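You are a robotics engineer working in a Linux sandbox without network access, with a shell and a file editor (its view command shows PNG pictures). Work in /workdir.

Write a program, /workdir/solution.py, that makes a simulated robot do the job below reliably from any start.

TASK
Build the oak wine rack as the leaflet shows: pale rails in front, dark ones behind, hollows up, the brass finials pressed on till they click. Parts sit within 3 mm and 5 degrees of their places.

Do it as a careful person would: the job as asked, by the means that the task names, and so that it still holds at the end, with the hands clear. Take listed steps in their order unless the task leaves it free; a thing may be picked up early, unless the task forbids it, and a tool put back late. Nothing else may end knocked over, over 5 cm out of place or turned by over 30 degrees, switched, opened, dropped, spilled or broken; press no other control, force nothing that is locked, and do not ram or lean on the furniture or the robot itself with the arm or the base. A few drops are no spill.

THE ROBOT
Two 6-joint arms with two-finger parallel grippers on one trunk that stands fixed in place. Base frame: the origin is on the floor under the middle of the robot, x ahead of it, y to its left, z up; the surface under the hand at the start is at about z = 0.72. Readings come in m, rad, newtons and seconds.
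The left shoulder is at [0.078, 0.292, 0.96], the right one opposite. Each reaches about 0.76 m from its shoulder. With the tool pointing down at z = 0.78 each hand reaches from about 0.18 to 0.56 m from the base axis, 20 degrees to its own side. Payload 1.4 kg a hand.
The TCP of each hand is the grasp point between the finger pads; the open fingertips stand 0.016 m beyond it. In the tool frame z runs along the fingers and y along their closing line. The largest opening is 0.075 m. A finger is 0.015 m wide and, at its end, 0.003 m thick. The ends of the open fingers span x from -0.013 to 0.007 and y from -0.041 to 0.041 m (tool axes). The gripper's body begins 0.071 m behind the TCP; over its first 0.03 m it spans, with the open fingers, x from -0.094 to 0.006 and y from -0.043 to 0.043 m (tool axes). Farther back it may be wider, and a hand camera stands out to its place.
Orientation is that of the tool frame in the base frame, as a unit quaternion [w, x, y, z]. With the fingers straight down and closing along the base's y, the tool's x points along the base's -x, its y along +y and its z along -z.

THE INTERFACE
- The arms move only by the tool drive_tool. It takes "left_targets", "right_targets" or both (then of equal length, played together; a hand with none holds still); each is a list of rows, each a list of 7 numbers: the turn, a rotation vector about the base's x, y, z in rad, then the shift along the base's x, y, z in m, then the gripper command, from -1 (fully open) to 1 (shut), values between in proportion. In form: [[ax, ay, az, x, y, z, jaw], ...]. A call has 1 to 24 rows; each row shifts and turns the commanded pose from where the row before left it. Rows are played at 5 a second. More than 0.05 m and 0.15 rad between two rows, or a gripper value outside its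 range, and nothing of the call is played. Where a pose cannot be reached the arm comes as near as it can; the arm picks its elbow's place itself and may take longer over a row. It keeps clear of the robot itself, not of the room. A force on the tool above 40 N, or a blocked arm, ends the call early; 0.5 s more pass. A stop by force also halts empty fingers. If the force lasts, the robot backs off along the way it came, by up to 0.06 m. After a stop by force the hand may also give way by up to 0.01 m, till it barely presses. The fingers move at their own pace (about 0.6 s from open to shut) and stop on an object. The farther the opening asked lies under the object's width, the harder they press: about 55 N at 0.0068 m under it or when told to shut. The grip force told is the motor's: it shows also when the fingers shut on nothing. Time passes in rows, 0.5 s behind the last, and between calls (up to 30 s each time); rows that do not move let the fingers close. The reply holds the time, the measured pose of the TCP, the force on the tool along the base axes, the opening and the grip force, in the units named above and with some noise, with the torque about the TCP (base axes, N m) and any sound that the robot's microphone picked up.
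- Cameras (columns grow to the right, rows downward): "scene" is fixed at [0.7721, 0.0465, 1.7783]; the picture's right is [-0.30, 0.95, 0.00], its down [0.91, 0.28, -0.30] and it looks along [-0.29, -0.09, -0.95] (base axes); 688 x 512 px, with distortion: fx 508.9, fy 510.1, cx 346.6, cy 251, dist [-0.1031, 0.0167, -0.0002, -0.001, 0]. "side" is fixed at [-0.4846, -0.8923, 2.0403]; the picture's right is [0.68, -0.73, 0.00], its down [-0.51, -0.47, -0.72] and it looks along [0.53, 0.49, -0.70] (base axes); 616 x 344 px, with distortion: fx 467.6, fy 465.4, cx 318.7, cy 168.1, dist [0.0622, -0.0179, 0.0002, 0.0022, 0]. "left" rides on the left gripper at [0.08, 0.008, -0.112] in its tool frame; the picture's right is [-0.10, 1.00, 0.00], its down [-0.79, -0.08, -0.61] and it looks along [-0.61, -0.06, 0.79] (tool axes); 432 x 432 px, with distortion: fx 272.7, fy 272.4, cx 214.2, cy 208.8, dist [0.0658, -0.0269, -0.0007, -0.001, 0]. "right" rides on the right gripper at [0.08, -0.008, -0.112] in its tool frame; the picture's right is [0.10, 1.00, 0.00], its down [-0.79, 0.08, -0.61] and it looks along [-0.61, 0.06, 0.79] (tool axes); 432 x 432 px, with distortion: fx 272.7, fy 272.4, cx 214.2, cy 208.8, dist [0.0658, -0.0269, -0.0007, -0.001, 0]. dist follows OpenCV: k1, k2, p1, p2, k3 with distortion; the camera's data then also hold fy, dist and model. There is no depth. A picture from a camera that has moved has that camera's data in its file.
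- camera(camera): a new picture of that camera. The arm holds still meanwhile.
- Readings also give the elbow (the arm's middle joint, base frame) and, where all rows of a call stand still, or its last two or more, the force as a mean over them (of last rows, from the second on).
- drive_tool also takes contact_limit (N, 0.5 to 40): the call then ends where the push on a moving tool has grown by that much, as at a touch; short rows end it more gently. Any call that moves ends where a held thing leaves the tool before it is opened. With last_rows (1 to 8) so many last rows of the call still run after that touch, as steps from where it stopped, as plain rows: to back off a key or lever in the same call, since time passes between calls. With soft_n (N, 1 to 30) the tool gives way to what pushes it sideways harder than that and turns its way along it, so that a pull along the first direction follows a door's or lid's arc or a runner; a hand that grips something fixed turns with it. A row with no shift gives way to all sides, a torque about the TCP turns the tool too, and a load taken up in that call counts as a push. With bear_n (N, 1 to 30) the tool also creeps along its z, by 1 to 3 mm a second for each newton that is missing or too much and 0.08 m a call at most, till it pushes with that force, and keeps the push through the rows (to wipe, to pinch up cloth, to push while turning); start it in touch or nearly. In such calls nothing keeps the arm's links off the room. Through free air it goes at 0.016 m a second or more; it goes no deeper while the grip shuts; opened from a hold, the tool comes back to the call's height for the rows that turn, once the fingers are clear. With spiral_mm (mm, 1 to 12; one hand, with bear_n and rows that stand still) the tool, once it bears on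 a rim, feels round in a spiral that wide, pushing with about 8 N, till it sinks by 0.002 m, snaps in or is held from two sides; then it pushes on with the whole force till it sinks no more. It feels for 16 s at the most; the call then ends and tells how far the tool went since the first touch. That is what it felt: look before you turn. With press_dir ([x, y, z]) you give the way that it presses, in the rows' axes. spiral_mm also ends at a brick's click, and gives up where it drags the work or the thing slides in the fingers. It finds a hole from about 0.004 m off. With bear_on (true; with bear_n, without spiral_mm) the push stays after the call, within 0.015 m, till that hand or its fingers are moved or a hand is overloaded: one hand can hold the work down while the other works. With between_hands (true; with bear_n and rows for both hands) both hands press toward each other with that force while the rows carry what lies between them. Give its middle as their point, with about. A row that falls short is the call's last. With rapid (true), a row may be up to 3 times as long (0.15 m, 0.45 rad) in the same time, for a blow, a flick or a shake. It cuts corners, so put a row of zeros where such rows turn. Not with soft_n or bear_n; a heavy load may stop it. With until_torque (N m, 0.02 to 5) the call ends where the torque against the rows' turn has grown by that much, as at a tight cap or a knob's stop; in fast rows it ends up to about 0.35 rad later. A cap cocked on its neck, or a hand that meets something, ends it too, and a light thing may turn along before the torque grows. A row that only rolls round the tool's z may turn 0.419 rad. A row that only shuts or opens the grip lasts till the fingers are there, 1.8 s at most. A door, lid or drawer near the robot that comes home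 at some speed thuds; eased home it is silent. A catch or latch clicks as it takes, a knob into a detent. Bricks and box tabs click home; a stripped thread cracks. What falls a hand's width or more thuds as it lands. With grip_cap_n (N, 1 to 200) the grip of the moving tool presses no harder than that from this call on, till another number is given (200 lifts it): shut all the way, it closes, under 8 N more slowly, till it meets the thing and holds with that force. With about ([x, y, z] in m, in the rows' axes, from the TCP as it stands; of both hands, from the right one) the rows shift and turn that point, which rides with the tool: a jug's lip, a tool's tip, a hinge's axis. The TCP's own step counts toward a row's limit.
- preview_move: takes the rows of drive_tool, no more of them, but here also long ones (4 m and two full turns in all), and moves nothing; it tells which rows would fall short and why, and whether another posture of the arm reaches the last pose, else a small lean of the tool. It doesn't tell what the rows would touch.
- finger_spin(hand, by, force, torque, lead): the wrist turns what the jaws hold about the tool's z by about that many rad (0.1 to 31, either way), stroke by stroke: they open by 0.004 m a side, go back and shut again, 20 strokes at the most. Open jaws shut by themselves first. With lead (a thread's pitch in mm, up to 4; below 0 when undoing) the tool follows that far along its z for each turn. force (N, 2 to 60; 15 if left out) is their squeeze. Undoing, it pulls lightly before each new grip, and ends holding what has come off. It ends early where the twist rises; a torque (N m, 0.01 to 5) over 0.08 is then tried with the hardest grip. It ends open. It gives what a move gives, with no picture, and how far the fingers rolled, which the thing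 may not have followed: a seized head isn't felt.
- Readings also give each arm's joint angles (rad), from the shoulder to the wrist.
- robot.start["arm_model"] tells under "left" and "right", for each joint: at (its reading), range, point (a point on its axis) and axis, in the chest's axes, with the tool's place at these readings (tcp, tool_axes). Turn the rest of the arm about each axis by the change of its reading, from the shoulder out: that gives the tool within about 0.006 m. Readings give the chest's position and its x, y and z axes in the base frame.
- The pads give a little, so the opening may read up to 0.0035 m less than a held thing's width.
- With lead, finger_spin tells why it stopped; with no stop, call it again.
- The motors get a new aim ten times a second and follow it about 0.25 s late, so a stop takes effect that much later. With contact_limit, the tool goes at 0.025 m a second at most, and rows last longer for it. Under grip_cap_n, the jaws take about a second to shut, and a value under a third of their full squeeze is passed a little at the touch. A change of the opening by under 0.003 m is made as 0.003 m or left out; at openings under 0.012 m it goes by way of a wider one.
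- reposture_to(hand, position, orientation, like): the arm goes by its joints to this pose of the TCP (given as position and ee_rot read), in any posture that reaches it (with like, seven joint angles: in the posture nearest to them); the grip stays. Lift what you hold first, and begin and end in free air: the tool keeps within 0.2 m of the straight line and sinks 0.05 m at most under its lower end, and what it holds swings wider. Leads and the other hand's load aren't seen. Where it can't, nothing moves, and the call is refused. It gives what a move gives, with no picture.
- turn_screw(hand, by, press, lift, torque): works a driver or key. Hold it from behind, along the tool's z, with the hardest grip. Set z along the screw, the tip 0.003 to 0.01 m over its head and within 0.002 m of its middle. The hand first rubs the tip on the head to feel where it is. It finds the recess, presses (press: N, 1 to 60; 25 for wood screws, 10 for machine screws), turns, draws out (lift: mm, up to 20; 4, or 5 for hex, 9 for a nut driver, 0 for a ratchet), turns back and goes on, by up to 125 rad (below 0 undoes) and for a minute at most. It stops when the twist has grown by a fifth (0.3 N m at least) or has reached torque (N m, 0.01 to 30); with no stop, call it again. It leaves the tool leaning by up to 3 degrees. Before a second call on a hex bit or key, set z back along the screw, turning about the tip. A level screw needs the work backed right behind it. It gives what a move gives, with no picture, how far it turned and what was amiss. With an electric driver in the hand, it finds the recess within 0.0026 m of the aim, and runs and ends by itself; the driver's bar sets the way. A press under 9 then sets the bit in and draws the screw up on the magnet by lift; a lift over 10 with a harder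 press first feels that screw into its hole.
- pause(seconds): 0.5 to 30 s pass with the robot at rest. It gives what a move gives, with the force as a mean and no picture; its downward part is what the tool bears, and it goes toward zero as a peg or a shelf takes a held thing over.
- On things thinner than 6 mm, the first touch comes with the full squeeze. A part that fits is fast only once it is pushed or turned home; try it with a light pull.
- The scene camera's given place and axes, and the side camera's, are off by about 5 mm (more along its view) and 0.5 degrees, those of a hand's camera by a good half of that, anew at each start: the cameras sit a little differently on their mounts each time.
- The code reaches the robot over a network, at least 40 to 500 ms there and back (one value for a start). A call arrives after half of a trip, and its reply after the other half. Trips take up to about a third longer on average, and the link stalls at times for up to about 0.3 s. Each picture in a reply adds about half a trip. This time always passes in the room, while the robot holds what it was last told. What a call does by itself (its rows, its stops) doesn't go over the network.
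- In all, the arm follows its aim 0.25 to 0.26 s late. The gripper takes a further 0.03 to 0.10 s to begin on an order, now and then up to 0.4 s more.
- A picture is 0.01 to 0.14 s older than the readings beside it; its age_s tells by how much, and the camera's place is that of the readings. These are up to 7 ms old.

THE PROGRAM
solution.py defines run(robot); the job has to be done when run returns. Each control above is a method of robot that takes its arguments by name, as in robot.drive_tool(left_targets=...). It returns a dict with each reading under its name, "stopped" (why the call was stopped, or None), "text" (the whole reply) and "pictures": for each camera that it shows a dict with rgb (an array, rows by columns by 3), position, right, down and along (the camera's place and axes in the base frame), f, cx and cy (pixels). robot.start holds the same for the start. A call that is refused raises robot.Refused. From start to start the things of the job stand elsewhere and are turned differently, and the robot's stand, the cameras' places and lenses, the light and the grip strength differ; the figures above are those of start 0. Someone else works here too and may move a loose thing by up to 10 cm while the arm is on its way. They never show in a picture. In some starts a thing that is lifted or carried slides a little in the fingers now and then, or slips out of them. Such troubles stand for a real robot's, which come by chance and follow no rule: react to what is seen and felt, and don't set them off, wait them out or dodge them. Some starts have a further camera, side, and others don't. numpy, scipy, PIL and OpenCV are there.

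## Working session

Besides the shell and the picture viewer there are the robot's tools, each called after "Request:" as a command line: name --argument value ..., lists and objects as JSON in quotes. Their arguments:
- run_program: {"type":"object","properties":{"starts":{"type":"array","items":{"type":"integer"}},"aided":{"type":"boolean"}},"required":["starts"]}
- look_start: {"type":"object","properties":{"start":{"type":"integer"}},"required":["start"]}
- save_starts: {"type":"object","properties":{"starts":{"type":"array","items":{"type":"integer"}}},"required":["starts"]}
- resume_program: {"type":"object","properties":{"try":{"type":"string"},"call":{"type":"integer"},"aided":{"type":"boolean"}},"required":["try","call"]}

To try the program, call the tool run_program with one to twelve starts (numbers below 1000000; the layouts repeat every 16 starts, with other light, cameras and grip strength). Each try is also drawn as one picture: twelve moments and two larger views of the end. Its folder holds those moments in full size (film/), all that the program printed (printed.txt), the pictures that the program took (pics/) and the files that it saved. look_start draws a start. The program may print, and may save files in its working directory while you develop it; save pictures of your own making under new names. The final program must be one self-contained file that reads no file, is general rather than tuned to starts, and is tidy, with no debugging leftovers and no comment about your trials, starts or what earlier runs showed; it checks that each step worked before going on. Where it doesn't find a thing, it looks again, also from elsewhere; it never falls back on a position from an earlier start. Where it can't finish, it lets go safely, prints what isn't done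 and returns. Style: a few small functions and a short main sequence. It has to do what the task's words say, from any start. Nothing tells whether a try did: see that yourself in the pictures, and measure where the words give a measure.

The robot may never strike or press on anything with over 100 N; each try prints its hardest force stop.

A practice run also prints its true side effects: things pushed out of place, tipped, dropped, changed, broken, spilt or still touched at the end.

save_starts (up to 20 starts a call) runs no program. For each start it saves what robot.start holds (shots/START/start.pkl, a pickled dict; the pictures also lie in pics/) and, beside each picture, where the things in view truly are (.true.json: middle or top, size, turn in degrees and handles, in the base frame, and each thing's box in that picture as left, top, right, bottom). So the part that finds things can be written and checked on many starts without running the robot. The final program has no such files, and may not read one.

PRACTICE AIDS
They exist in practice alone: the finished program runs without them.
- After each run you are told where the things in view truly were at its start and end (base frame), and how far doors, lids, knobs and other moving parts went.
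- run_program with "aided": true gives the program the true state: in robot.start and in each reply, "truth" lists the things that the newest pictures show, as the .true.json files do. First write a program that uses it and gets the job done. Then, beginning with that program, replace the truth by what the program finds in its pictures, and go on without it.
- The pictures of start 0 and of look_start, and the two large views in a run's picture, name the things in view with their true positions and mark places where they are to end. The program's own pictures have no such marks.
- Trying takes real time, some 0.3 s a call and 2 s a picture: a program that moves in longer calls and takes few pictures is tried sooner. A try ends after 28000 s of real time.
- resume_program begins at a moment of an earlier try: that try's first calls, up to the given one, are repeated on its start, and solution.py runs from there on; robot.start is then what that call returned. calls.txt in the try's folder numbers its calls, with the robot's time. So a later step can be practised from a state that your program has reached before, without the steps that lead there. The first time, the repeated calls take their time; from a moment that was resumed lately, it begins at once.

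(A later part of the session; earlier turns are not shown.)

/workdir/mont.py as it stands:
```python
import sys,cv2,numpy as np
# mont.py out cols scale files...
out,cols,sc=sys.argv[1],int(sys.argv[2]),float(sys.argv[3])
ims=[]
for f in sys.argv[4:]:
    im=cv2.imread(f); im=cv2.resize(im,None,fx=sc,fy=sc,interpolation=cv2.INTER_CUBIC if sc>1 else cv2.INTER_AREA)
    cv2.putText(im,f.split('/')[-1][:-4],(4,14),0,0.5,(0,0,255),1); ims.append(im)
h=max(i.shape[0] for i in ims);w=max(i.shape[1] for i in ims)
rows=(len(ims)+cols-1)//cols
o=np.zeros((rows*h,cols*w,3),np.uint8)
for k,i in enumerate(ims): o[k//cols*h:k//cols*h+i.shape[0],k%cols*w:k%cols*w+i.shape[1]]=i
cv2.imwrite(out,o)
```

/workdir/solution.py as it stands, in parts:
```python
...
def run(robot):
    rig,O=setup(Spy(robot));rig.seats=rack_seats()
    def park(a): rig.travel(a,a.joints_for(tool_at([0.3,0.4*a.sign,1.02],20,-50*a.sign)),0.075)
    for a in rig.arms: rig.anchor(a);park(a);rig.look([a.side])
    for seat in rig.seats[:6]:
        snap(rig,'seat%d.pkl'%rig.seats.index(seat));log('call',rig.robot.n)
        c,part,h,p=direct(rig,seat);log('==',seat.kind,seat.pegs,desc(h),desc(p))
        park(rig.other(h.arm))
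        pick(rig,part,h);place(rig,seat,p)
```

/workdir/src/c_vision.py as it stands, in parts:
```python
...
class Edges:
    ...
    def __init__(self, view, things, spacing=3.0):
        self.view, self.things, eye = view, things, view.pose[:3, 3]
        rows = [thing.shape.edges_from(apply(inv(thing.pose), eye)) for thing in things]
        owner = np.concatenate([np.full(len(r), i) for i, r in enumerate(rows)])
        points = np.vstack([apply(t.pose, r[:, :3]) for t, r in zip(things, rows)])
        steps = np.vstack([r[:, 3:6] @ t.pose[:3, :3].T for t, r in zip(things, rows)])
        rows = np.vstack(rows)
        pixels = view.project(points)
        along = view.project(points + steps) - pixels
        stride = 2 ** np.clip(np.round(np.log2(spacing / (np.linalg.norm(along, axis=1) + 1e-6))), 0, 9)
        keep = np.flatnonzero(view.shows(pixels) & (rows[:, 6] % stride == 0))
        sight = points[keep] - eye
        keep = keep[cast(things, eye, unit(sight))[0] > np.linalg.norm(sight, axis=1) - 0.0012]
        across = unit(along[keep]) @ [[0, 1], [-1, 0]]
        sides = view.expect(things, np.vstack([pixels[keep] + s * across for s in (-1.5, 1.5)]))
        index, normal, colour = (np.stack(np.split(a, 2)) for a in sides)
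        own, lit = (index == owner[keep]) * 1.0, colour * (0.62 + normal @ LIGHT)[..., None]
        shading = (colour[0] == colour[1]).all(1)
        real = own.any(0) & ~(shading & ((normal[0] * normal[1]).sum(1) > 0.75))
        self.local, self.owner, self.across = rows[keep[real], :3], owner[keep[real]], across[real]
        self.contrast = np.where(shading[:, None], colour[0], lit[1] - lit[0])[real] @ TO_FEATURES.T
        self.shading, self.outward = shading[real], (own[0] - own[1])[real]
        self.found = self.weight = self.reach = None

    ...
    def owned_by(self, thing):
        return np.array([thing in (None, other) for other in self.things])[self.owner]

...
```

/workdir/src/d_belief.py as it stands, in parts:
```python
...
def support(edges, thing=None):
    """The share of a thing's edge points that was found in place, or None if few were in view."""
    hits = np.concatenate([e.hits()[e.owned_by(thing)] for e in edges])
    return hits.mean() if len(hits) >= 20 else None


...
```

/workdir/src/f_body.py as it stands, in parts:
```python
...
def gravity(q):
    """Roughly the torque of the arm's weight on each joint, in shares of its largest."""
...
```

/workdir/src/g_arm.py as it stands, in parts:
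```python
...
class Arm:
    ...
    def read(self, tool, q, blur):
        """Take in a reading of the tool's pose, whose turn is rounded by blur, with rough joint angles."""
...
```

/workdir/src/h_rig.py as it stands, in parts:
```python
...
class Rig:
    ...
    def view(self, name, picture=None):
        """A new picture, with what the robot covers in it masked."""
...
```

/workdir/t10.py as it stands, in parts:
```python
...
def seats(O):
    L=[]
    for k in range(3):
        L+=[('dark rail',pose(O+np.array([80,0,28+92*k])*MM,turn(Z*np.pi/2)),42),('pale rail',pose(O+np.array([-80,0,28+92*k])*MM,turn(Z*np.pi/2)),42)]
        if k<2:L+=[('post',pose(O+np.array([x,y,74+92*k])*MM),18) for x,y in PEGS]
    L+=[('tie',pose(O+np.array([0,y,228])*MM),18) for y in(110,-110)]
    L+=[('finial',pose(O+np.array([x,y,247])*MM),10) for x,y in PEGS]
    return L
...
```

View /workdir/v/a.png

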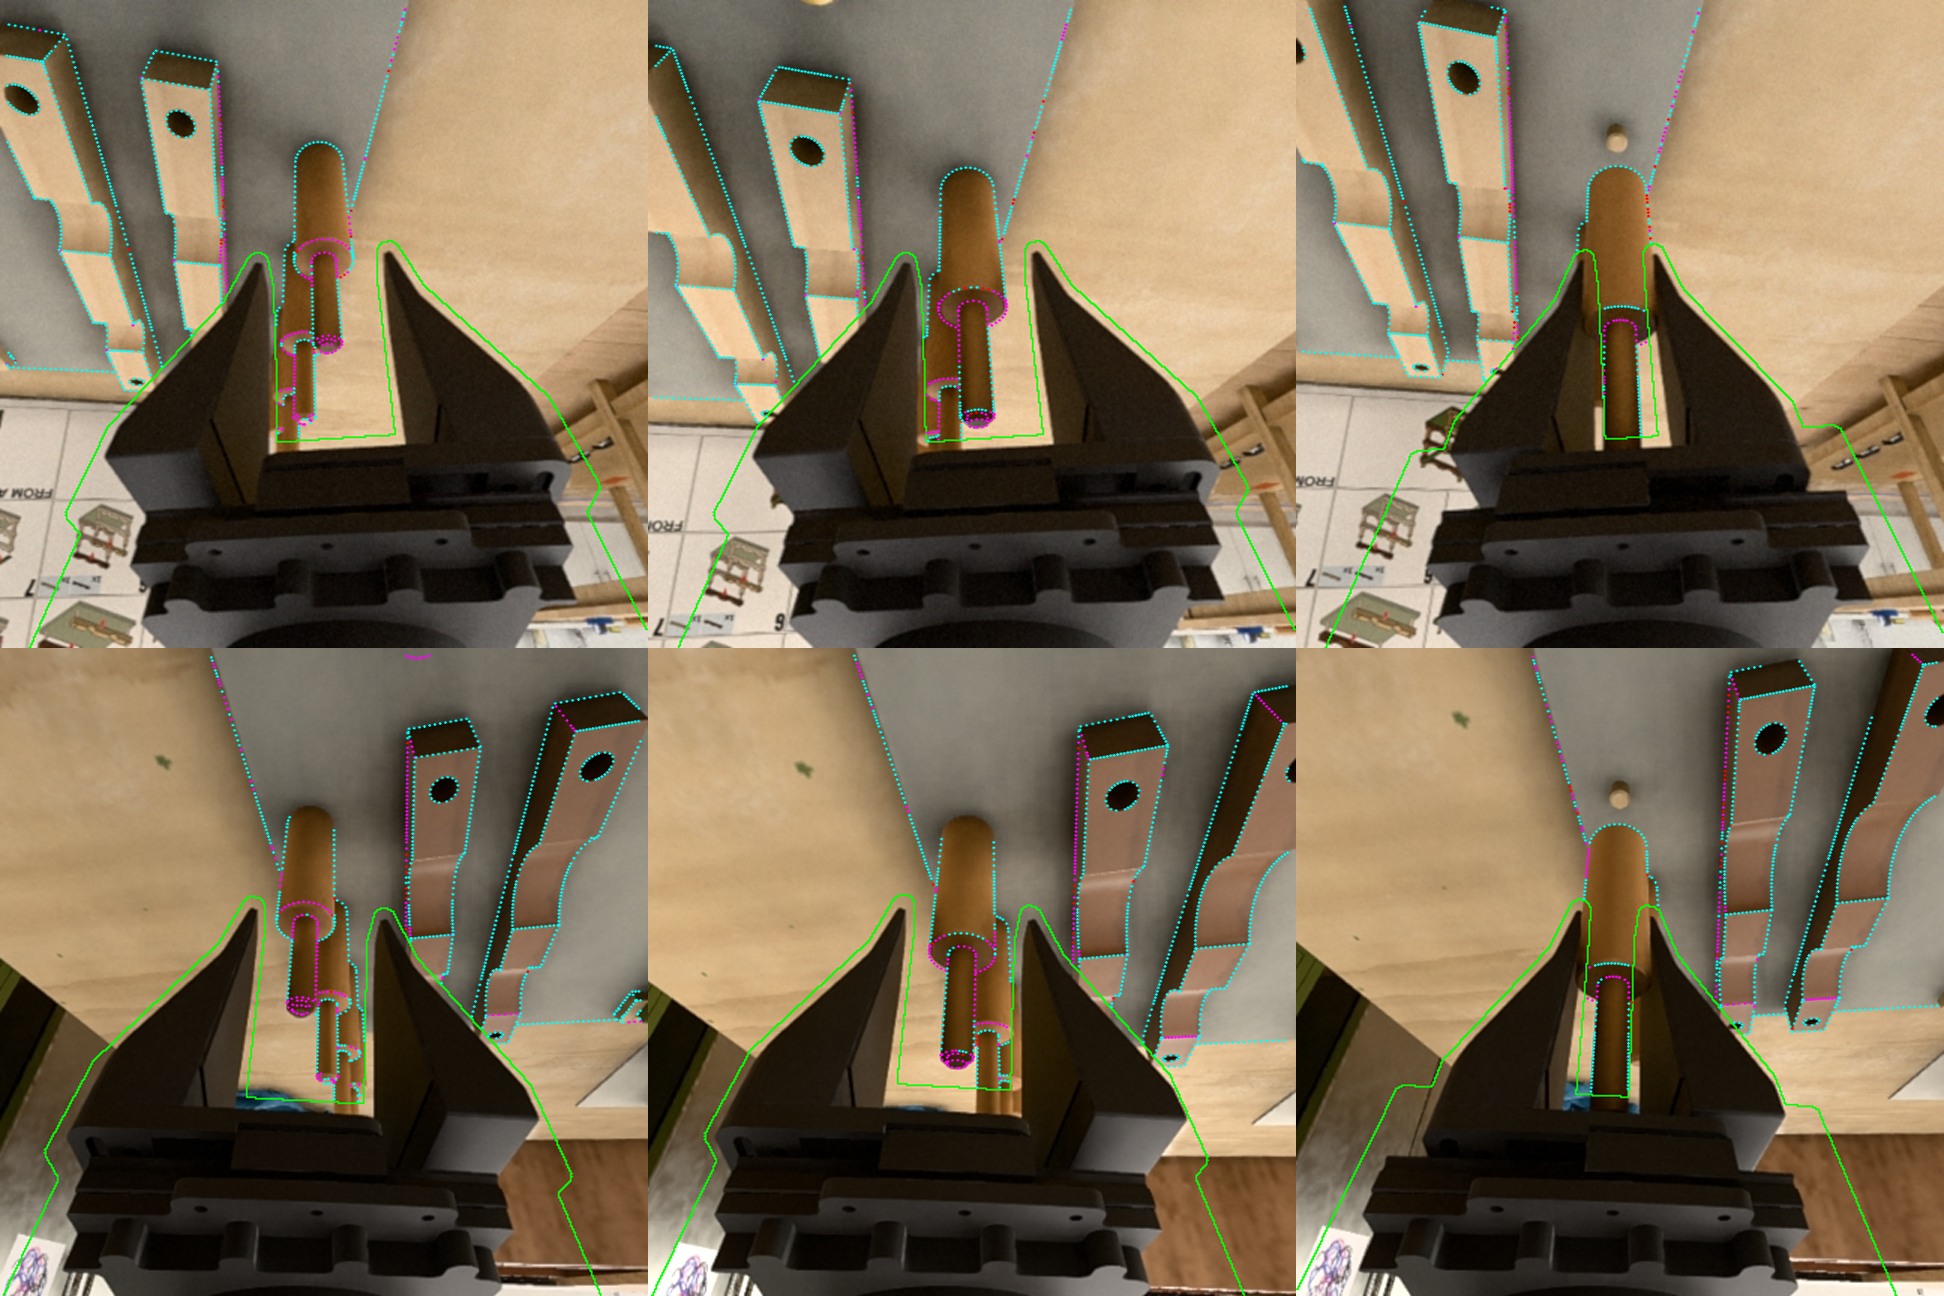

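```bash
cd /workdir && python3 - <<'E'
p='src/d_belief.py';s=open(p).read()
s=s.replace('''    """The share of a thing's edge points that was found in place, or None if few were in view."""
    hits = np.concatenate([e.hits()[e.owned_by(thing)] for e in edges])''','''    """The share of a thing's edges between colours that was found in place, or None if few were in view."""
    hits = np.concatenate([e.hits()[e.owned_by(thing) & ~e.shading] for e in edges])''')
open(p,'w').write(s)
p='src/c_vision.py';s=open(p).read()
s=s.replace("np.linalg.norm(sight, axis=1) - 0.0012]","np.linalg.norm(sight, axis=1) - 0.002]")
open(p,'w').write(s)
p='solution.py';s=open(p).read()
s=s.replace("rig.seats[:6]","rig.seats[:16]")
open(p,'w').write(s)
E
```

```text
(no output)
```

Request:
run_program --starts '[14]' --aided true

```text
start 14: the program crashed; ended at 186 s after 114 calls; force stops 0; side effects: wine rack post3 is still touched; wine rack post2 is still touched; picture: runs/010_start14/film.png
truly, at the start (base frame, m): pale neck rail middle [0.4, 0.19, 0.75], turned 0.0 degrees; dark bottle rail middle [0.4, -0.17, 0.75], turned 0.0 degrees; turned post middle [0.5, 0.362, 0.793], turned -90.0 degrees; turned post middle [0.438, 0.362, 0.793], turned -90.0 degrees; turned post middle [0.376, 0.362, 0.793], turned -90.0 degrees; turned post middle [0.314, 0.362, 0.793], turned -90.0 degrees; pale neck rail middle [0.4, 0.246, 0.75], turned 0.0 degrees; dark bottle rail middle [0.4, -0.226, 0.75], turned 0.0 degrees; turned post middle [0.5, -0.342, 0.793], turned -90.0 degrees; turned post middle [0.438, -0.342, 0.793], turned -90.0 degrees; turned post middle [0.376, -0.342, 0.793], turned -90.0 degrees; turned post middle [0.314, -0.342, 0.793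], turned -90.0 degrees; pale neck rail middle [0.4, 0.302, 0.75], turned 0.0 degrees; dark bottle rail middle [0.4, -0.282, 0.75], turned 0.0 degrees; side tie middle [0.257, 0.12, 0.751], turned 0.0 degrees; side tie middle [0.257, -0.1, 0.751], turned 0.0 degrees
truly, at the end (base frame, m): pale neck rail middle [0.34, 0.01, 0.766], turned -90.0 degrees; dark bottle rail middle [0.4, -0.17, 0.75], turned 0.0 degrees; turned post middle [0.5, 0.362, 0.793], turned -90.0 degrees; turned post middle [0.438, 0.362, 0.793], turned -90.0 degrees; turned post middle [0.375, 0.364, 0.793], turned -90.0 degrees; turned post middle [0.323, 0.361, 0.794], turned -89.0 degrees; pale neck rail middle [0.4, 0.246, 0.75], turned 0.0 degrees; dark bottle rail middle [0.499, 0.01, 0.766], turned 90.0 degrees; turned post middle [0.5, -0.342, 0.793], turned -90.0 degrees; turned post middle [0.438, -0.342, 0.793], turned -90.0 degrees; turned post middle [0.376, -0.342, 0.793], turned -90.0 degrees; turned post middle [0.314, -0.342, 0.793], turned -90.0 degrees; pale neck rail middle [0.4, 0.302, 0.75], turned 0.0 degrees; dark bottle rail middle [0.4, -0.282, 0.75], turned 0.0 degrees; side tie middle [0.257, 0.12, 0.751], turned 0.0 degrees; side tie middle [0.257, -0.1, 0.751], turned 0.0 degrees
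Traceback (most recent call last):
  File "solution.py", line 20, in run
    pick(rig,part,h);place(rig,seat,p)
    ~~~~^^^^^^^^^^^^
  File "/workdir/src/j_skills.py", line 73, in pick
    rig.slide(arm, raised(arm.pose, 0.04), rest=2)
    ~~~~~~~~~^^^^^^^^^^^^^^^^^^^^^^^^^^^^^^^^^^^^^
  File "/workdir/dev.py", line 62, in slide
    d=gap(goal,arm.pose);_slide(self,arm,goal,*a,**k);log('  slide',d[:3]*1e3,'left',gap(goal,arm.pose)*1e3,'F',self.reply[arm.side+'_contact_force'],'w %.1f'%(arm.opening*1e3))
                         ~~~~~~^^^^^^^^^^^^^^^^^^^^^^
  File "/workdir/src/h_rig.py", line 115, in slide
    self.follow(arm, path, speed, **options)
    ~~~~~~~~~~~^^^^^^^^^^^^^^^^^^^^^^^^^^^^^
  File "/workdir/src/h_rig.py", line 107, in follow
    self.drive(arm, aims, **options)
    ~~~~~~~~~~^^^^^^^^^^^^^^^^^^^^^^
  File "/workdir/dev.py", line 89, in drive
    try: _drive(self,arm,aims,*a,**k)
         ~~~~~~^^^^^^^^^^^^^^^^^^^^^^
  File "/workdir/src/h_rig.py", line 94, in drive
    self.take_in(self.robot.drive_tool(**{arm.side + "_targets": rows[k:k + 24]}, **options))
                 ~~~~~~~~~~~~~~~~~~~~~^^^^^^^^^^^^^^^^^^^^^^^^^^^^^^^^^^^^^^^^^^^^^^^^^^^^^^
  File "/workdir/dev.py", line 31, in f
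    o=getattr(s.r,n)(**k);s.n+=1
Refused: row 1 steps farther than a row can; nothing moved
```

```bash
cd /workdir && grep -n "==" runs/010_start14/log.txt | cut -c1-200; tail -22 runs/010_start14/log.txt | cut -c1-220; cd runs/010_start14; python3 ../../mont.py ../../v/a.png 2 0.8 $(ls o/* | tail -2)
```

```text
8:== dark rail [0, 1] r p[0 0 9] z[ 0.5  0.  -0.9] y[0. 1. 0.] c0.47 s0 r p[0 0 9] z[ 0.5  0.  -0.9] y[0. 1. 0.] c0.27 s10
52:== pale rail [2, 3] l p[0 0 9] z[ 0.  0. -1.] y[0. 1. 0.] c0.34 s0 l p[0 0 9] z[ 0.  0. -1.] y[0. 1. 0.] c0.24 s10
88:== post [0] l p[0 0 5] z[-0.3  0.  -1. ] y[-0. -1. -0.] c0.00 s0 l p[0 0 5] z[-0.3  0.  -1. ] y[-0. -1. -0.] c0.01 s0
  slide [  1.61  -0.82 -23.14] left [ 1.09  0.21  2.95 -7.29  8.12  1.95] F [0.9, -1.0, 0.6] w 23.8
  slide [-0.05  0.21 45.  ] left [ 0.23 -0.73  1.79 -5.27 -5.53 -2.35] F [0.0, -0.1, -1.5] w 43.6
 look#23 ['left', 'right'] [0.88, 0.82] l d[ 0.48 -0.05  0.3  -1.58  0.29  0.3 ] r d[0.02 0.04 0.02 0.17 0.22 0.04] | pale rail 0.87 d[-0.49  0.27 -0.    0.55 -0.22  0.28] est-true [-0.49  0.27 -0.  ] tilt 0
call 94
== post [0] l p[0 0 5] z[-0.3  0.  -1. ] y[-0. -1. -0.] c0.00 s0 l p[0 0 5] z[-0.3  0.  -1. ] y[-0. -1. -0.] c0.01 s0
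  travel right left [ 1.53  4.39  4.39 -7.59 -3.15  3.94] cpu 0.0 clock 156.6
  travel left left [ -3.93 -10.47  -2.91   1.19   3.57  -1.85] cpu 0.2 clock 163.4
 look#24 ['left'] [0.82] l d[0.16 0.66 0.16 2.62 0.22 2.65] | post 0.73 d[ 0.23 -0.11 -0.   -0.76 -0.14 -0.01] est-true [ 0.22  0.15 -0.04] tilt 0
  slide [  8.39   1.79 -23.85] left [ 2.26  0.33  2.59  3.57 -8.92 -2.55] F [0.6, -0.2, 0.7] w 43.6
 look#25 ['left'] [0.88] l d[-0.32  0.14 -0.23 -0.33  0.79  0.64] | post 0.89 d[ 0.22  0.01  0.05 -0.25  0.54 -0.04] est-true [0.45 0.17 0.  ] tilt 0
  slide [  7.33   1.4  -14.51] left [-8.78 -2.59 -4.29 -8.15 35.64 -3.65] F [-1.2, 0.5, 8.4] w 43.6
   step want [-1.85 14.58  0.   26.44  0.    0.  ] got [-1.63  6.95 -8.52  9.93  4.44 -1.61] lead [-3.02 36.57 19.56 23.18  1.47  0.64] F [-1.9, 0.2, 10.0]
   step want [-4.58 13.17  0.   29.31  0.    0.  ] got [ 0.61  6.5  -9.38 24.94 -1.84  2.1 ] lead [-8.22 43.24 28.95 27.55  3.31 -1.46] F [-1.5, 0.1, 13.7]
   step want [-4.62  0.   15.74  0.    0.    0.  ] got [-6.53 -1.    3.    1.16  1.38 -1.01] lead [-6.31 44.24 41.69 26.39  1.93 -0.45] F [-0.7, 0.7, 16.3]
   step want [ 0.   12.57  0.   13.88  0.    0.  ] got [-1.26  2.31 -2.9  22.18 -1.17  0.12] lead [-5.05 54.5  44.59 18.09  3.1  -0.57] F [-2.4, -0.3, 19.8]
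   step want [  0.     0.    16.72 -26.68   0.     0.  ] got [ -1.39  -7.02  14.73 -56.07   2.07   0.77] lead [-3.66 61.51 46.58 18.35  1.03 -1.34] F [-0.3, -0.4, 19.0]
   step want [ 0.    8.42  0.   30.47  0.    0.  ] got [-0.6   2.34  0.65 -8.09 -0.87 -1.57] lead [-3.06 67.59 45.93 56.91  1.91  0.22] F [-1.5, 0.1, 20.6]
   step want [ 2.31  7.47  0.   37.71  0.    0.  ] got [ 4.31 -0.98 -2.57 47.47  0.41  0.09] lead [ 1.83 76.04 48.5  47.15  1.49  0.13] F [-0.5, 0.3, 25.2]
   step want [ 2.42  8.35  0.   -6.35  0.    0.  ] got [  2.2    8.24  -5.03 -47.25   0.39  -0.58] lead [ 2.05 76.15 53.53 29.85  1.1   0.72] F [-1.9, 0.3, 23.0]
   step want [ 2.34  0.    0.   47.67  0.    0.  ] got [  1.24   5.75  -2.75 -19.38  -0.54   1.63] lead [ 3.15 70.41 56.28 96.89  1.64 -0.91] F [1.3, -0.3, 20.6]
   step want [ 1.62  0.    0.   66.66  0.    0.  ] got [-0.11 -2.11 -2.41 44.13  3.93 -3.01] lead [  4.88  72.51  58.7  119.42  -2.29   2.1 ] F [0.4, 0.4, 24.2]
  settle [-8.78 -2.59 -4.29 -0.49  2.14 -0.22] -> [-7.4  -1.8  -1.17 -0.6   0.6  -0.  ]
```

View /workdir/v/a.png

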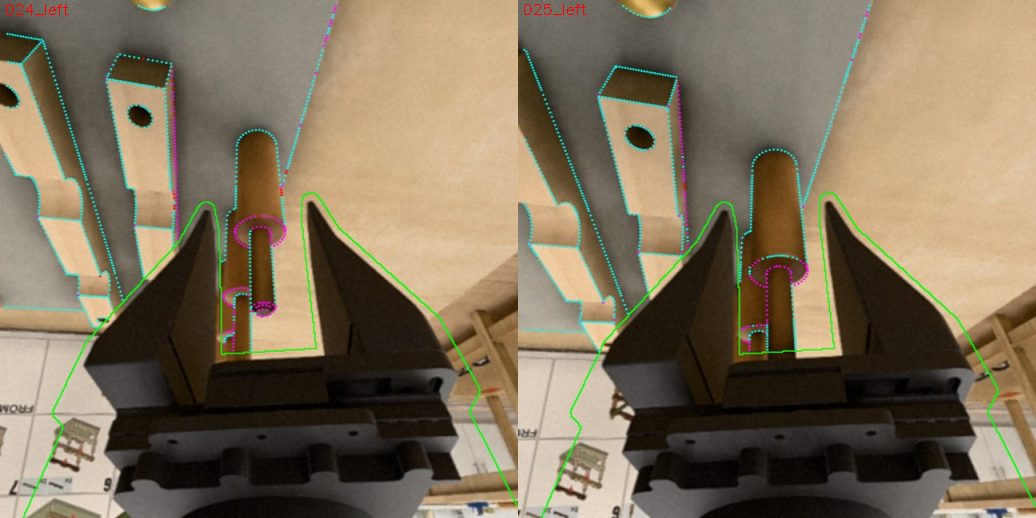

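```bash
cd /workdir && cat > t14.py <<'E'
import sys;from dev import *
D=[]
for r in sys.argv[1:]:
    f=open(r+'/drives.pkl','rb')
    try:
        while 1:D.append(pickle.load(f))
    except EOFError:pass
print(len(D),set(d['who'] for d in D))
import matplotlib;matplotlib.use('Agg');import matplotlib.pyplot as P
fig,ax=P.subplots(2,3,figsize=(16,9))
for d in D:
    if np.linalg.norm(d['F'])>6:continue
    A=np.vstack([d['aim0'],d['aims']]);g=gravity(d['q']);lead=d['aim']-d['q']
    for j in range(6):
        da=np.diff(A[:,j]);mv=d['q'][j]-d['q0'][j]
        if abs(mv)>0.004 and (np.sign(da[np.abs(da)>1e-4])==np.sign(mv)).all():
            ax.flat[j].plot(g[j] if j in(1,2,3,4) else d['q'][j],lead[j]*1e3,('^' if mv>0 else 'v'),c={'left':'r','right':'b'}[d['side']],mfc='none' if 'step' in d['who'] else None)
for a in ax.flat:a.grid()
fig.tight_layout();fig.savefig('v/a.png',dpi=80)
E
OMP_NUM_THREADS=1 python3 t14.py runs/010_start14; sed -n 8,87p runs/010_start14/log.txt | cut -c1-190
```

```text
70 {'slide/slide/close_in', 'step/engage/place', 'travel/travel/park', 'slide/slide/pick', 'pick/run/<module>', 'slide/slide/let_go', 'place/run/<module>', 'step/settle/settle', 'travel/travel/watch', 'travel/travel/close_in', 'travel/travel/place', 'slide/slide/place', 'slide/slide/engage'}
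== dark rail [0, 1] r p[0 0 9] z[ 0.5  0.  -0.9] y[0. 1. 0.] c0.47 s0 r p[0 0 9] z[ 0.5  0.  -0.9] y[0. 1. 0.] c0.27 s10
  travel left left [-0.97  6.8   0.68 -5.31 -4.12 -1.  ] cpu 0.0 clock 15.1
  travel right left [ 1.98 -5.   -3.41 -5.33  0.32  0.54] cpu 0.0 clock 19.1
 look#4 ['right'] [0.87] r d[  4.13  -5.49  -1.19 -18.     7.25  -3.12] | dark rail 0.9 d[-0.23 -0.14 -0.06  1.14 -0.42 -0.45] est-true [-0.13 -0.08 -0.08] tilt 0
  slide [ 11.33   8.21 -20.39] left [-2.26 -0.88 -0.12 -2.26  2.72 -0.54] F [-1.2, -0.7, 0.5] w 43.9
 look#5 ['right'] [0.86] r d[0.26 0.76 0.31 2.66 0.34 3.24] | dark rail 0.9 d[ 0.09  0.01 -0.04 -0.03 -0.01  0.29] est-true [-0.04 -0.08 -0.13] tilt 0
  slide [  6.58  -1.62 -16.05] left [-1.32 -3.06  0.39 -0.52  0.42 -9.79] F [-2.2, -0.1, 0.0] w 43.9
   step want [-7.77  0.    0.    6.69  0.    0.  ] got [-7.52  0.42 -1.65  9.43 -0.1  -1.56] lead [-4.93 10.39 -4.7   8.31 -4.03 -0.85] F [-0.3, 0.4, 0.9]
  settle [-1.32 -3.06  0.39 -0.03  0.02 -0.59] -> [-0.88 -0.24  0.74  0.1  -0.33 -0.22]
  slide [ 0.  0. 40.] left [ 1.89  1.22  0.71  2.93 -8.83  0.14] F [-0.7, 0.2, -1.2] w 23.4
 look#6 ['right'] [0.85] r d[ 0.15 -0.39 -0.57  0.42  1.25 -0.66] | dark rail 0.9 d[ 0.68 -0.31 -0.21  3.58 -2.86 -2.4 ] est-true [-0.33  0.13 -0.05] tilt 0
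  travel right left [ 1.    0.51 -8.07 -0.99  1.57 -2.87] cpu 0.2 clock 37.1
  travel left left [-2.34 -3.7  -7.6   0.12  3.1  -7.23] cpu 0.0 clock 42.5
 look#7 ['right', 'left', 'scene'] [0.83, 0.81, 0.82] l d[-0.83 -1.02 -3.08  8.93  6.89 -2.3 ] r d[ 0.26 -1.95 -1.44 -9.6   1.83 -2.12] | dark rail 0.84 d[  0.23  -2.04  -1.31 -10.32   2.87 
  slide [ -0.72   6.13 -11.33] left [ 0.87  3.26  5.42  6.79 -8.96  2.56] F [-1.4, -0.6, 1.2] w 23.4
 look#8 ['right', 'left'] [0.73, 0.86] l d[-0.23 -0.06 -0.09  0.46 -0.3   0.25] r d[-0.25 -0.11 -0.11  1.05  1.04  0.38] | dark rail 0.89 d[-0.28 -0.06 -0.14  6.55 -0.43 -0.01] est-true [-0.
   step want [  4.03   0.   -13.56   0.     0.     0.  ] got [ 6.32  0.64 -7.68 -5.27 -1.55 -0.7 ] lead [  6.77  11.19 -17.78  -3.97  10.69  -6.52] F [-1.5, -1.3, -0.7]
   step want [ 0.    0.   -3.44  0.    0.    0.  ] got [ -0.11   3.35 -15.9    2.31   0.1   -0.88] lead [ 6.88  7.85 -5.33 -6.28 10.6  -5.64] F [-1.9, -1.4, -1.3]
   step want [ 0.   0.   0.  11.3  0.   0. ] got [ 2.1   0.72 -1.09 21.56 -0.13 -1.2 ] lead [ 4.77  7.13 -4.24  0.79 10.72 -4.45] F [-0.1, 0.2, -0.5]
   step want [ 0.    5.53 -9.81  0.   -6.94  0.  ] got [  1.14   0.18  -4.26  -0.28 -13.11  -1.75] lead [  3.63  12.49 -17.45   1.07  -2.32  -2.7 ] F [-3.2, -1.5, -1.1]
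   step want [ 0.    5.42 -6.11  0.    0.    3.67] got [  0.01   6.28 -10.05  -0.02   0.67   1.45] lead [  3.62  11.63 -13.51   1.09  -2.99   8.17] F [-2.4, -0.6, -1.3]
   step want [0.   0.   0.   3.22 0.   3.67] got [ 0.66  2.65 -5.46  9.84 -0.86  7.51] lead [ 2.96  8.98 -8.05  4.42 -2.13  4.33] F [-1.0, -0.6, -0.8]
  settle [ 1.23  2.45  1.    0.8   2.43  1.01  0.01 -0.34] -> [ 0.6  -0.01 -0.39  0.38 -0.31  0.02  0.27 -0.07]
 look#9 ['right', 'left'] [0.8, 0.84] l d[-0.15 -0.13 -0.14  0.48 -0.14 -0.05] r d[ 0.49 -0.24 -0.17 -0.52 -1.37 -1.23] | dark rail 0.86 d[ 0.49 -0.14 -0.21 -1.31 -1.62 -0.83] est-true [ 0.0
   step want [ 0.   24.12  0.    0.    0.    0.  ] got [ 1.66 13.83 -0.25  1.29 -0.51  2.37] lead [ 3.3  19.38 -8.04  4.97 -3.67  2.19] F [-0.3, -1.2, -0.6]
   step want [ 0.   12.04  0.    0.    0.    0.  ] got [ 0.5   5.84  1.92 -6.35 -1.91 -2.35] lead [ 2.8  25.59 -9.95 11.32 -1.76  4.54] F [0.3, 0.6, -0.1]
  slide [ 0.32 -0.19 11.3 ] left [ 0.33 -0.19  9.49  8.76 -1.17  0.08] F [3.6, 1.3, -1.5] w 23.4
 look#10 ['right', 'left'] [0.75, 0.86] l d[-0.17  0.01 -0.3   0.58  0.02  0.18] r d[-0.17 -0.17 -0.41 -0.84 -0.27  0.9 ] | dark rail 0.86 d[-0.19 -0.22 -0.4   2.28 -2.06  0.35] est-true [-0
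   step want [  0.   -15.07   0.     3.03   0.     0.  ] got [ -0.71 -16.49   2.18   5.66   4.59  -0.13] lead [  0.2  -28.05   3.68   3.03  10.26  -2.73] F [0.9, 1.0, -1.0]
  settle [-0.33 -0.34  2.03 -0.39 -0.41  2.43  0.26  0.04] -> [ 0.64 -0.03  0.09  0.67 -0.11  0.03 -0.04  0.35]
 look#11 ['right', 'left'] [0.75, 0.84] l d[-0.14  0.04 -0.12  0.5  -0.26 -0.08] r d[-0.32  0.16  0.28  2.2   1.48  0.51] | dark rail 0.85 d[-0.32  0.18  0.28  2.34  0.51  0.27] est-true [-0
   step want [ 0.    0.    0.    0.   -4.64 -3.51] got [ 2.08 -2.29  1.94  2.98 -4.37 -4.53] lead [ -0.15 -25.58   1.39   1.62  -8.77  -4.93] F [3.0, 1.6, -0.4]
   step want [ 0.    0.    0.   -5.97 -4.73  3.76] got [-0.31 -1.11  0.24 -7.32 -7.08  5.53] lead [  0.16 -24.47   1.15  -9.7   -6.43   4.18] F [1.2, 0.9, -1.6]
  settle [ 0.85 -0.18  0.08  1.   -0.2  -0.12 -0.13  0.33] -> [ 0.06  0.36 -0.3   0.06  0.23 -0.34 -0.03  0.67]
 look#12 ['right', 'left'] [0.8, 0.84] l d[-0.12 -0.08 -0.33  0.12  0.93 -0.56] r d[ 0.64 -0.03  0.27  0.56 -2.09 -1.25] | dark rail 0.86 d[ 0.7   0.04  0.2   0.4  -3.53 -1.53] est-true [-0.
  settle [-0.32  0.34 -0.34 -0.54  0.23 -0.41 -0.04  0.81] -> [-0.32  0.34 -0.34 -0.54  0.23 -0.41 -0.04  0.81]
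 look#13 ['right', 'left'] [0.78, 0.85] l d[-0.03 -0.02 -0.13  0.12  0.36 -0.19] r d[ 0.04 -0.02  0.08  0.1  -0.19 -0.28] | dark rail 0.87 d[ 0.07  0.01  0.04 -0.11 -1.4  -0.34] est-true [-0
  settle [-0.34  0.35 -0.35 -0.62  0.22 -0.42 -0.04  0.87] -> [-0.34  0.35 -0.35 -0.62  0.22 -0.42 -0.04  0.87]
   step want [ 0.  24.4  0.   0.   0.   0. ] got [ 1.41 21.78  2.41 -2.11  1.27 -0.26] lead [ 0.   17.07 -1.56 -5.44 -9.56  4.53] F [-1.7, 0.4, 0.0]
   step want [0.   5.41 0.   0.   0.   0.  ] got [ 1.27  5.49  0.68 -4.73 -1.9   1.37] lead [-1.26 16.99 -2.24 -0.71 -7.66  3.17] F [-1.3, 0.5, -0.1]
  slide [  0.68   1.06 -23.95] left [0.41 0.75 2.35 8.25 2.73 1.09] F [0.7, 0.3, 0.6] w 23.4
  slide [  0.17 -21.53  39.52] left [  3.56   1.9    5.72   5.94 -16.02  -0.61] F [2.7, 0.8, -0.3] w 44.6
 look#14 ['right', 'left'] [0.74, 0.87] l d[-0.11  0.03 -0.18  0.13  0.6  -0.14] r d[-0.13  0.06  0.23  3.03  1.14  2.  ] | dark rail 0.9 d[-0.52 -0.16  0.3  -0.41 -0.91 -0.05] est-true [ 0.
call 54
== pale rail [2, 3] l p[0 0 9] z[ 0.  0. -1.] y[0. 1. 0.] c0.34 s0 l p[0 0 9] z[ 0.  0. -1.] y[0. 1. 0.] c0.24 s10
  travel right left [-1.23  5.2  -5.88 -7.68  0.81  3.48] cpu 0.1 clock 90.8
  travel left left [ 1.96 -7.23  5.76 -5.34  4.3  -1.29] cpu 0.0 clock 93.8
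 look#15 ['left'] [0.91] l d[ 1.84  0.64  0.29 -1.59 -1.77  1.9 ] | pale rail 0.98 d[ 0.26 -0.22 -0.01 -0.1   0.12 -0.58] est-true [ 0.07 -0.05  0.21] tilt 0
  slide [ -0.31   1.77 -26.07] left [ 1.43 -0.16  1.86 -0.55 -4.47 -1.8 ] F [0.2, -0.7, 1.0] w 43.9
 look#16 ['left'] [0.89] l d[-0.83  0.69 -0.34  0.56  2.72  1.25] | pale rail 0.97 d[-0.06  0.04 -0.   -0.01  0.03 -0.22] est-true [ 0.01 -0.01  0.2 ] tilt 0
  slide [  2.22  -0.8  -15.81] left [  3.3   -1.24   3.45  -2.14 -10.35  -3.29] F [-1.1, 0.2, 1.3] w 43.9
   step want [  0.   -11.14   0.    -4.91   0.     0.  ] got [ -2.3   -6.54   4.76 -11.11   1.94  -0.02] lead [  2.71 -19.05   0.99  -3.09   0.69   1.78] F [1.4, -1.3, -0.9]
   step want [ 0.   -9.25  0.    0.    0.    0.  ] got [  2.39 -10.13  -0.77  -0.87  -1.14   0.26] lead [  0.32 -18.18   1.77  -2.21   1.83   1.53] F [1.1, -0.6, -2.1]
  settle [ 3.3  -1.24  3.45 -0.13 -0.62 -0.2 ] -> [-0.37 -0.1  -0.14  0.25  0.62 -0.19]
  slide [ 0.  0. 40.] left [ 0.68  0.05  1.66 -0.53 -1.47 -0.  ] F [-0.8, 0.2, -2.2] w 23.8
 look#17 ['left'] [0.87] l d[ 0.96  0.17 -0.29 -0.23 -3.04 -0.13] | pale rail 0.93 d[ 1.01  0.28 -0.11  3.11 -4.16 -2.35] est-true [0.31 0.33 0.44] tilt 0
  travel left left [ -2.    -7.01 -18.68  -6.81   7.47  -3.25] cpu 0.3 clock 114.8
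  travel right left [ 2.12 -5.93 -5.1   0.44 -1.64  4.24] cpu 0.0 clock 119.6
 look#18 ['left', 'right', 'scene'] [0.83, 0.83, 0.83] l d[-0.83 -0.19 -0.46 -0.03  5.12 -1.42] r d[ 0.08 -0.21  0.51  0.04 -0.21 -0.96] | pale rail 0.95 d[-0.88 -0.17 -0.43 -1.65  5.68 -1.3
  slide [ 4.19 -7.99 -7.96] left [  1.71  -2.34   4.3   -9.37 -11.05  -1.05] F [1.6, 0.0, 1.9] w 23.8
 look#19 ['left', 'right'] [0.79, 0.84] l d[-0.33  1.13 -0.47  3.32  2.14  0.56] r d[-0.07  0.07  0.11  0.06 -0.09  0.12] | pale rail 0.96 d[-0.37  1.17 -0.42  0.75  2.7   0.9 ] est-true [-0
   step want [ -1.4   -7.53   0.   -16.9    0.     0.  ] got [ -1.08  -3.83   8.89 -29.46   1.9   -1.34] lead [ -6.61 -18.15  -0.76  -0.69   6.56  -3.44] F [1.5, -0.8, -0.8]
   step want [ -5.47 -10.11   0.     0.     8.48  -4.48] got [-7.73 -5.32  0.1   0.17  7.1  -3.71] lead [ -4.34 -22.94  -0.87  -0.86   7.94  -4.22] F [1.2, -0.7, -1.4]
   step want [ 0.   -4.92  0.    0.    5.23  0.  ] got [-1.07 -1.01 -0.94  1.11  5.34  0.82] lead [ -3.27 -26.85   0.07  -1.97   7.83  -5.03] F [0.8, -1.2, -0.9]
   step want [ 0.   -3.88  0.    0.    2.25 -2.19] got [  0.34 -11.66   1.32  -2.34  -0.13  -2.19] lead [ -3.61 -19.07  -1.25   0.37  10.21  -5.03] F [0.1, 0.7, -1.6]
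   step want [0.   7.22 0.   0.   2.33 0.  ] got [ 0.55  9.03  5.   -1.75 -1.64 -2.16] lead [-4.16 12.64 -6.24  2.11 14.17 -2.87] F [-0.9, 0.1, 0.3]
  settle [ 2.38 -3.38  0.45  1.54 -2.67  1.08 -0.4  -0.55] -> [ 0.56 -0.02  0.54  0.4   0.05  0.3   0.16  0.61]
 look#20 ['left', 'right'] [0.83, 0.83] l d[-0.32 -0.35 -0.23 -0.76  1.23 -1.24] r d[-0.01  0.05  0.11  0.29  0.4  -0.26] | pale rail 0.96 d[-0.34 -0.37 -0.27  0.33  1.74 -0.82] est-true [-0
   step want [0.   0.   0.   0.   4.76 0.  ] got [-1.54  0.12 -0.28 -1.64  8.69 -0.91] lead [-3.15 12.1  -6.    2.33 10.42 -3.79] F [0.1, 0.2, -0.2]
  settle [0.7  0.31 0.61 0.68 0.37 0.38 0.15 0.54] -> [ 0.14 -0.4   0.44 -0.06 -0.09  0.47 -0.02  0.76]
 look#21 ['left', 'right'] [0.82, 0.84] l d[-0.06  0.1  -0.14  0.31  0.48 -0.21] r d[-0.    0.02  0.08  0.08  0.1  -0.06] | pale rail 0.97 d[-0.07  0.08 -0.14  0.18  0.58 -0.15] est-true [ 0
  settle [ 0.16 -0.42  0.47 -0.01 -0.12  0.52 -0.03  0.73] -> [ 0.16 -0.42  0.47 -0.01 -0.12  0.52 -0.03  0.73]
 look#22 ['left', 'right'] [0.81, 0.83] l d[-0.02  0.03 -0.03 -0.01  0.14 -0.04] r d[-0.03  0.01  0.    0.08  0.17  0.02] | pale rail 0.96 d[-0.02  0.02 -0.05  0.54  0.41 -0.  ] est-true [ 0
  settle [ 0.18 -0.44  0.47 -0.01 -0.12  0.55 -0.05  0.72] -> [ 0.18 -0.44  0.47 -0.01 -0.12  0.55 -0.05  0.72]
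   step want [ 0.   24.63  0.    0.    0.    0.  ] got [-3.74 19.64 -0.11 -6.81  2.02 -2.47] lead [-1.24 16.57 -6.14  7.94 10.3  -2.8 ] F [-0.8, 1.3, 0.4]
   step want [0.   7.68 0.   0.   0.   0.  ] got [ 1.14  8.77 -0.93 -2.51 -1.19 -0.12] lead [-2.38 15.47 -5.2  10.45 11.49 -2.68] F [0.4, 1.3, -0.3]
  slide [  1.61  -0.82 -23.14] left [ 1.09  0.21  2.95 -7.29  8.12  1.95] F [0.9, -1.0, 0.6] w 23.8
  slide [-0.05  0.21 45.  ] left [ 0.23 -0.73  1.79 -5.27 -5.53 -2.35] F [0.0, -0.1, -1.5] w 43.6
 look#23 ['left', 'right'] [0.88, 0.82] l d[ 0.48 -0.05  0.3  -1.58  0.29  0.3 ] r d[0.02 0.04 0.02 0.17 0.22 0.04] | pale rail 0.87 d[-0.49  0.27 -0.    0.55 -0.22  0.28] est-true [-0.49  0
call 94Traceback (most recent call last):
  File "/workdir/t14.py", line 9, in <module>
    import matplotlib;matplotlib.use('Agg');import matplotlib.pyplot as P
    ^^^^^^^^^^^^^^^^^
ModuleNotFoundError: No module named 'matplotlib'
```

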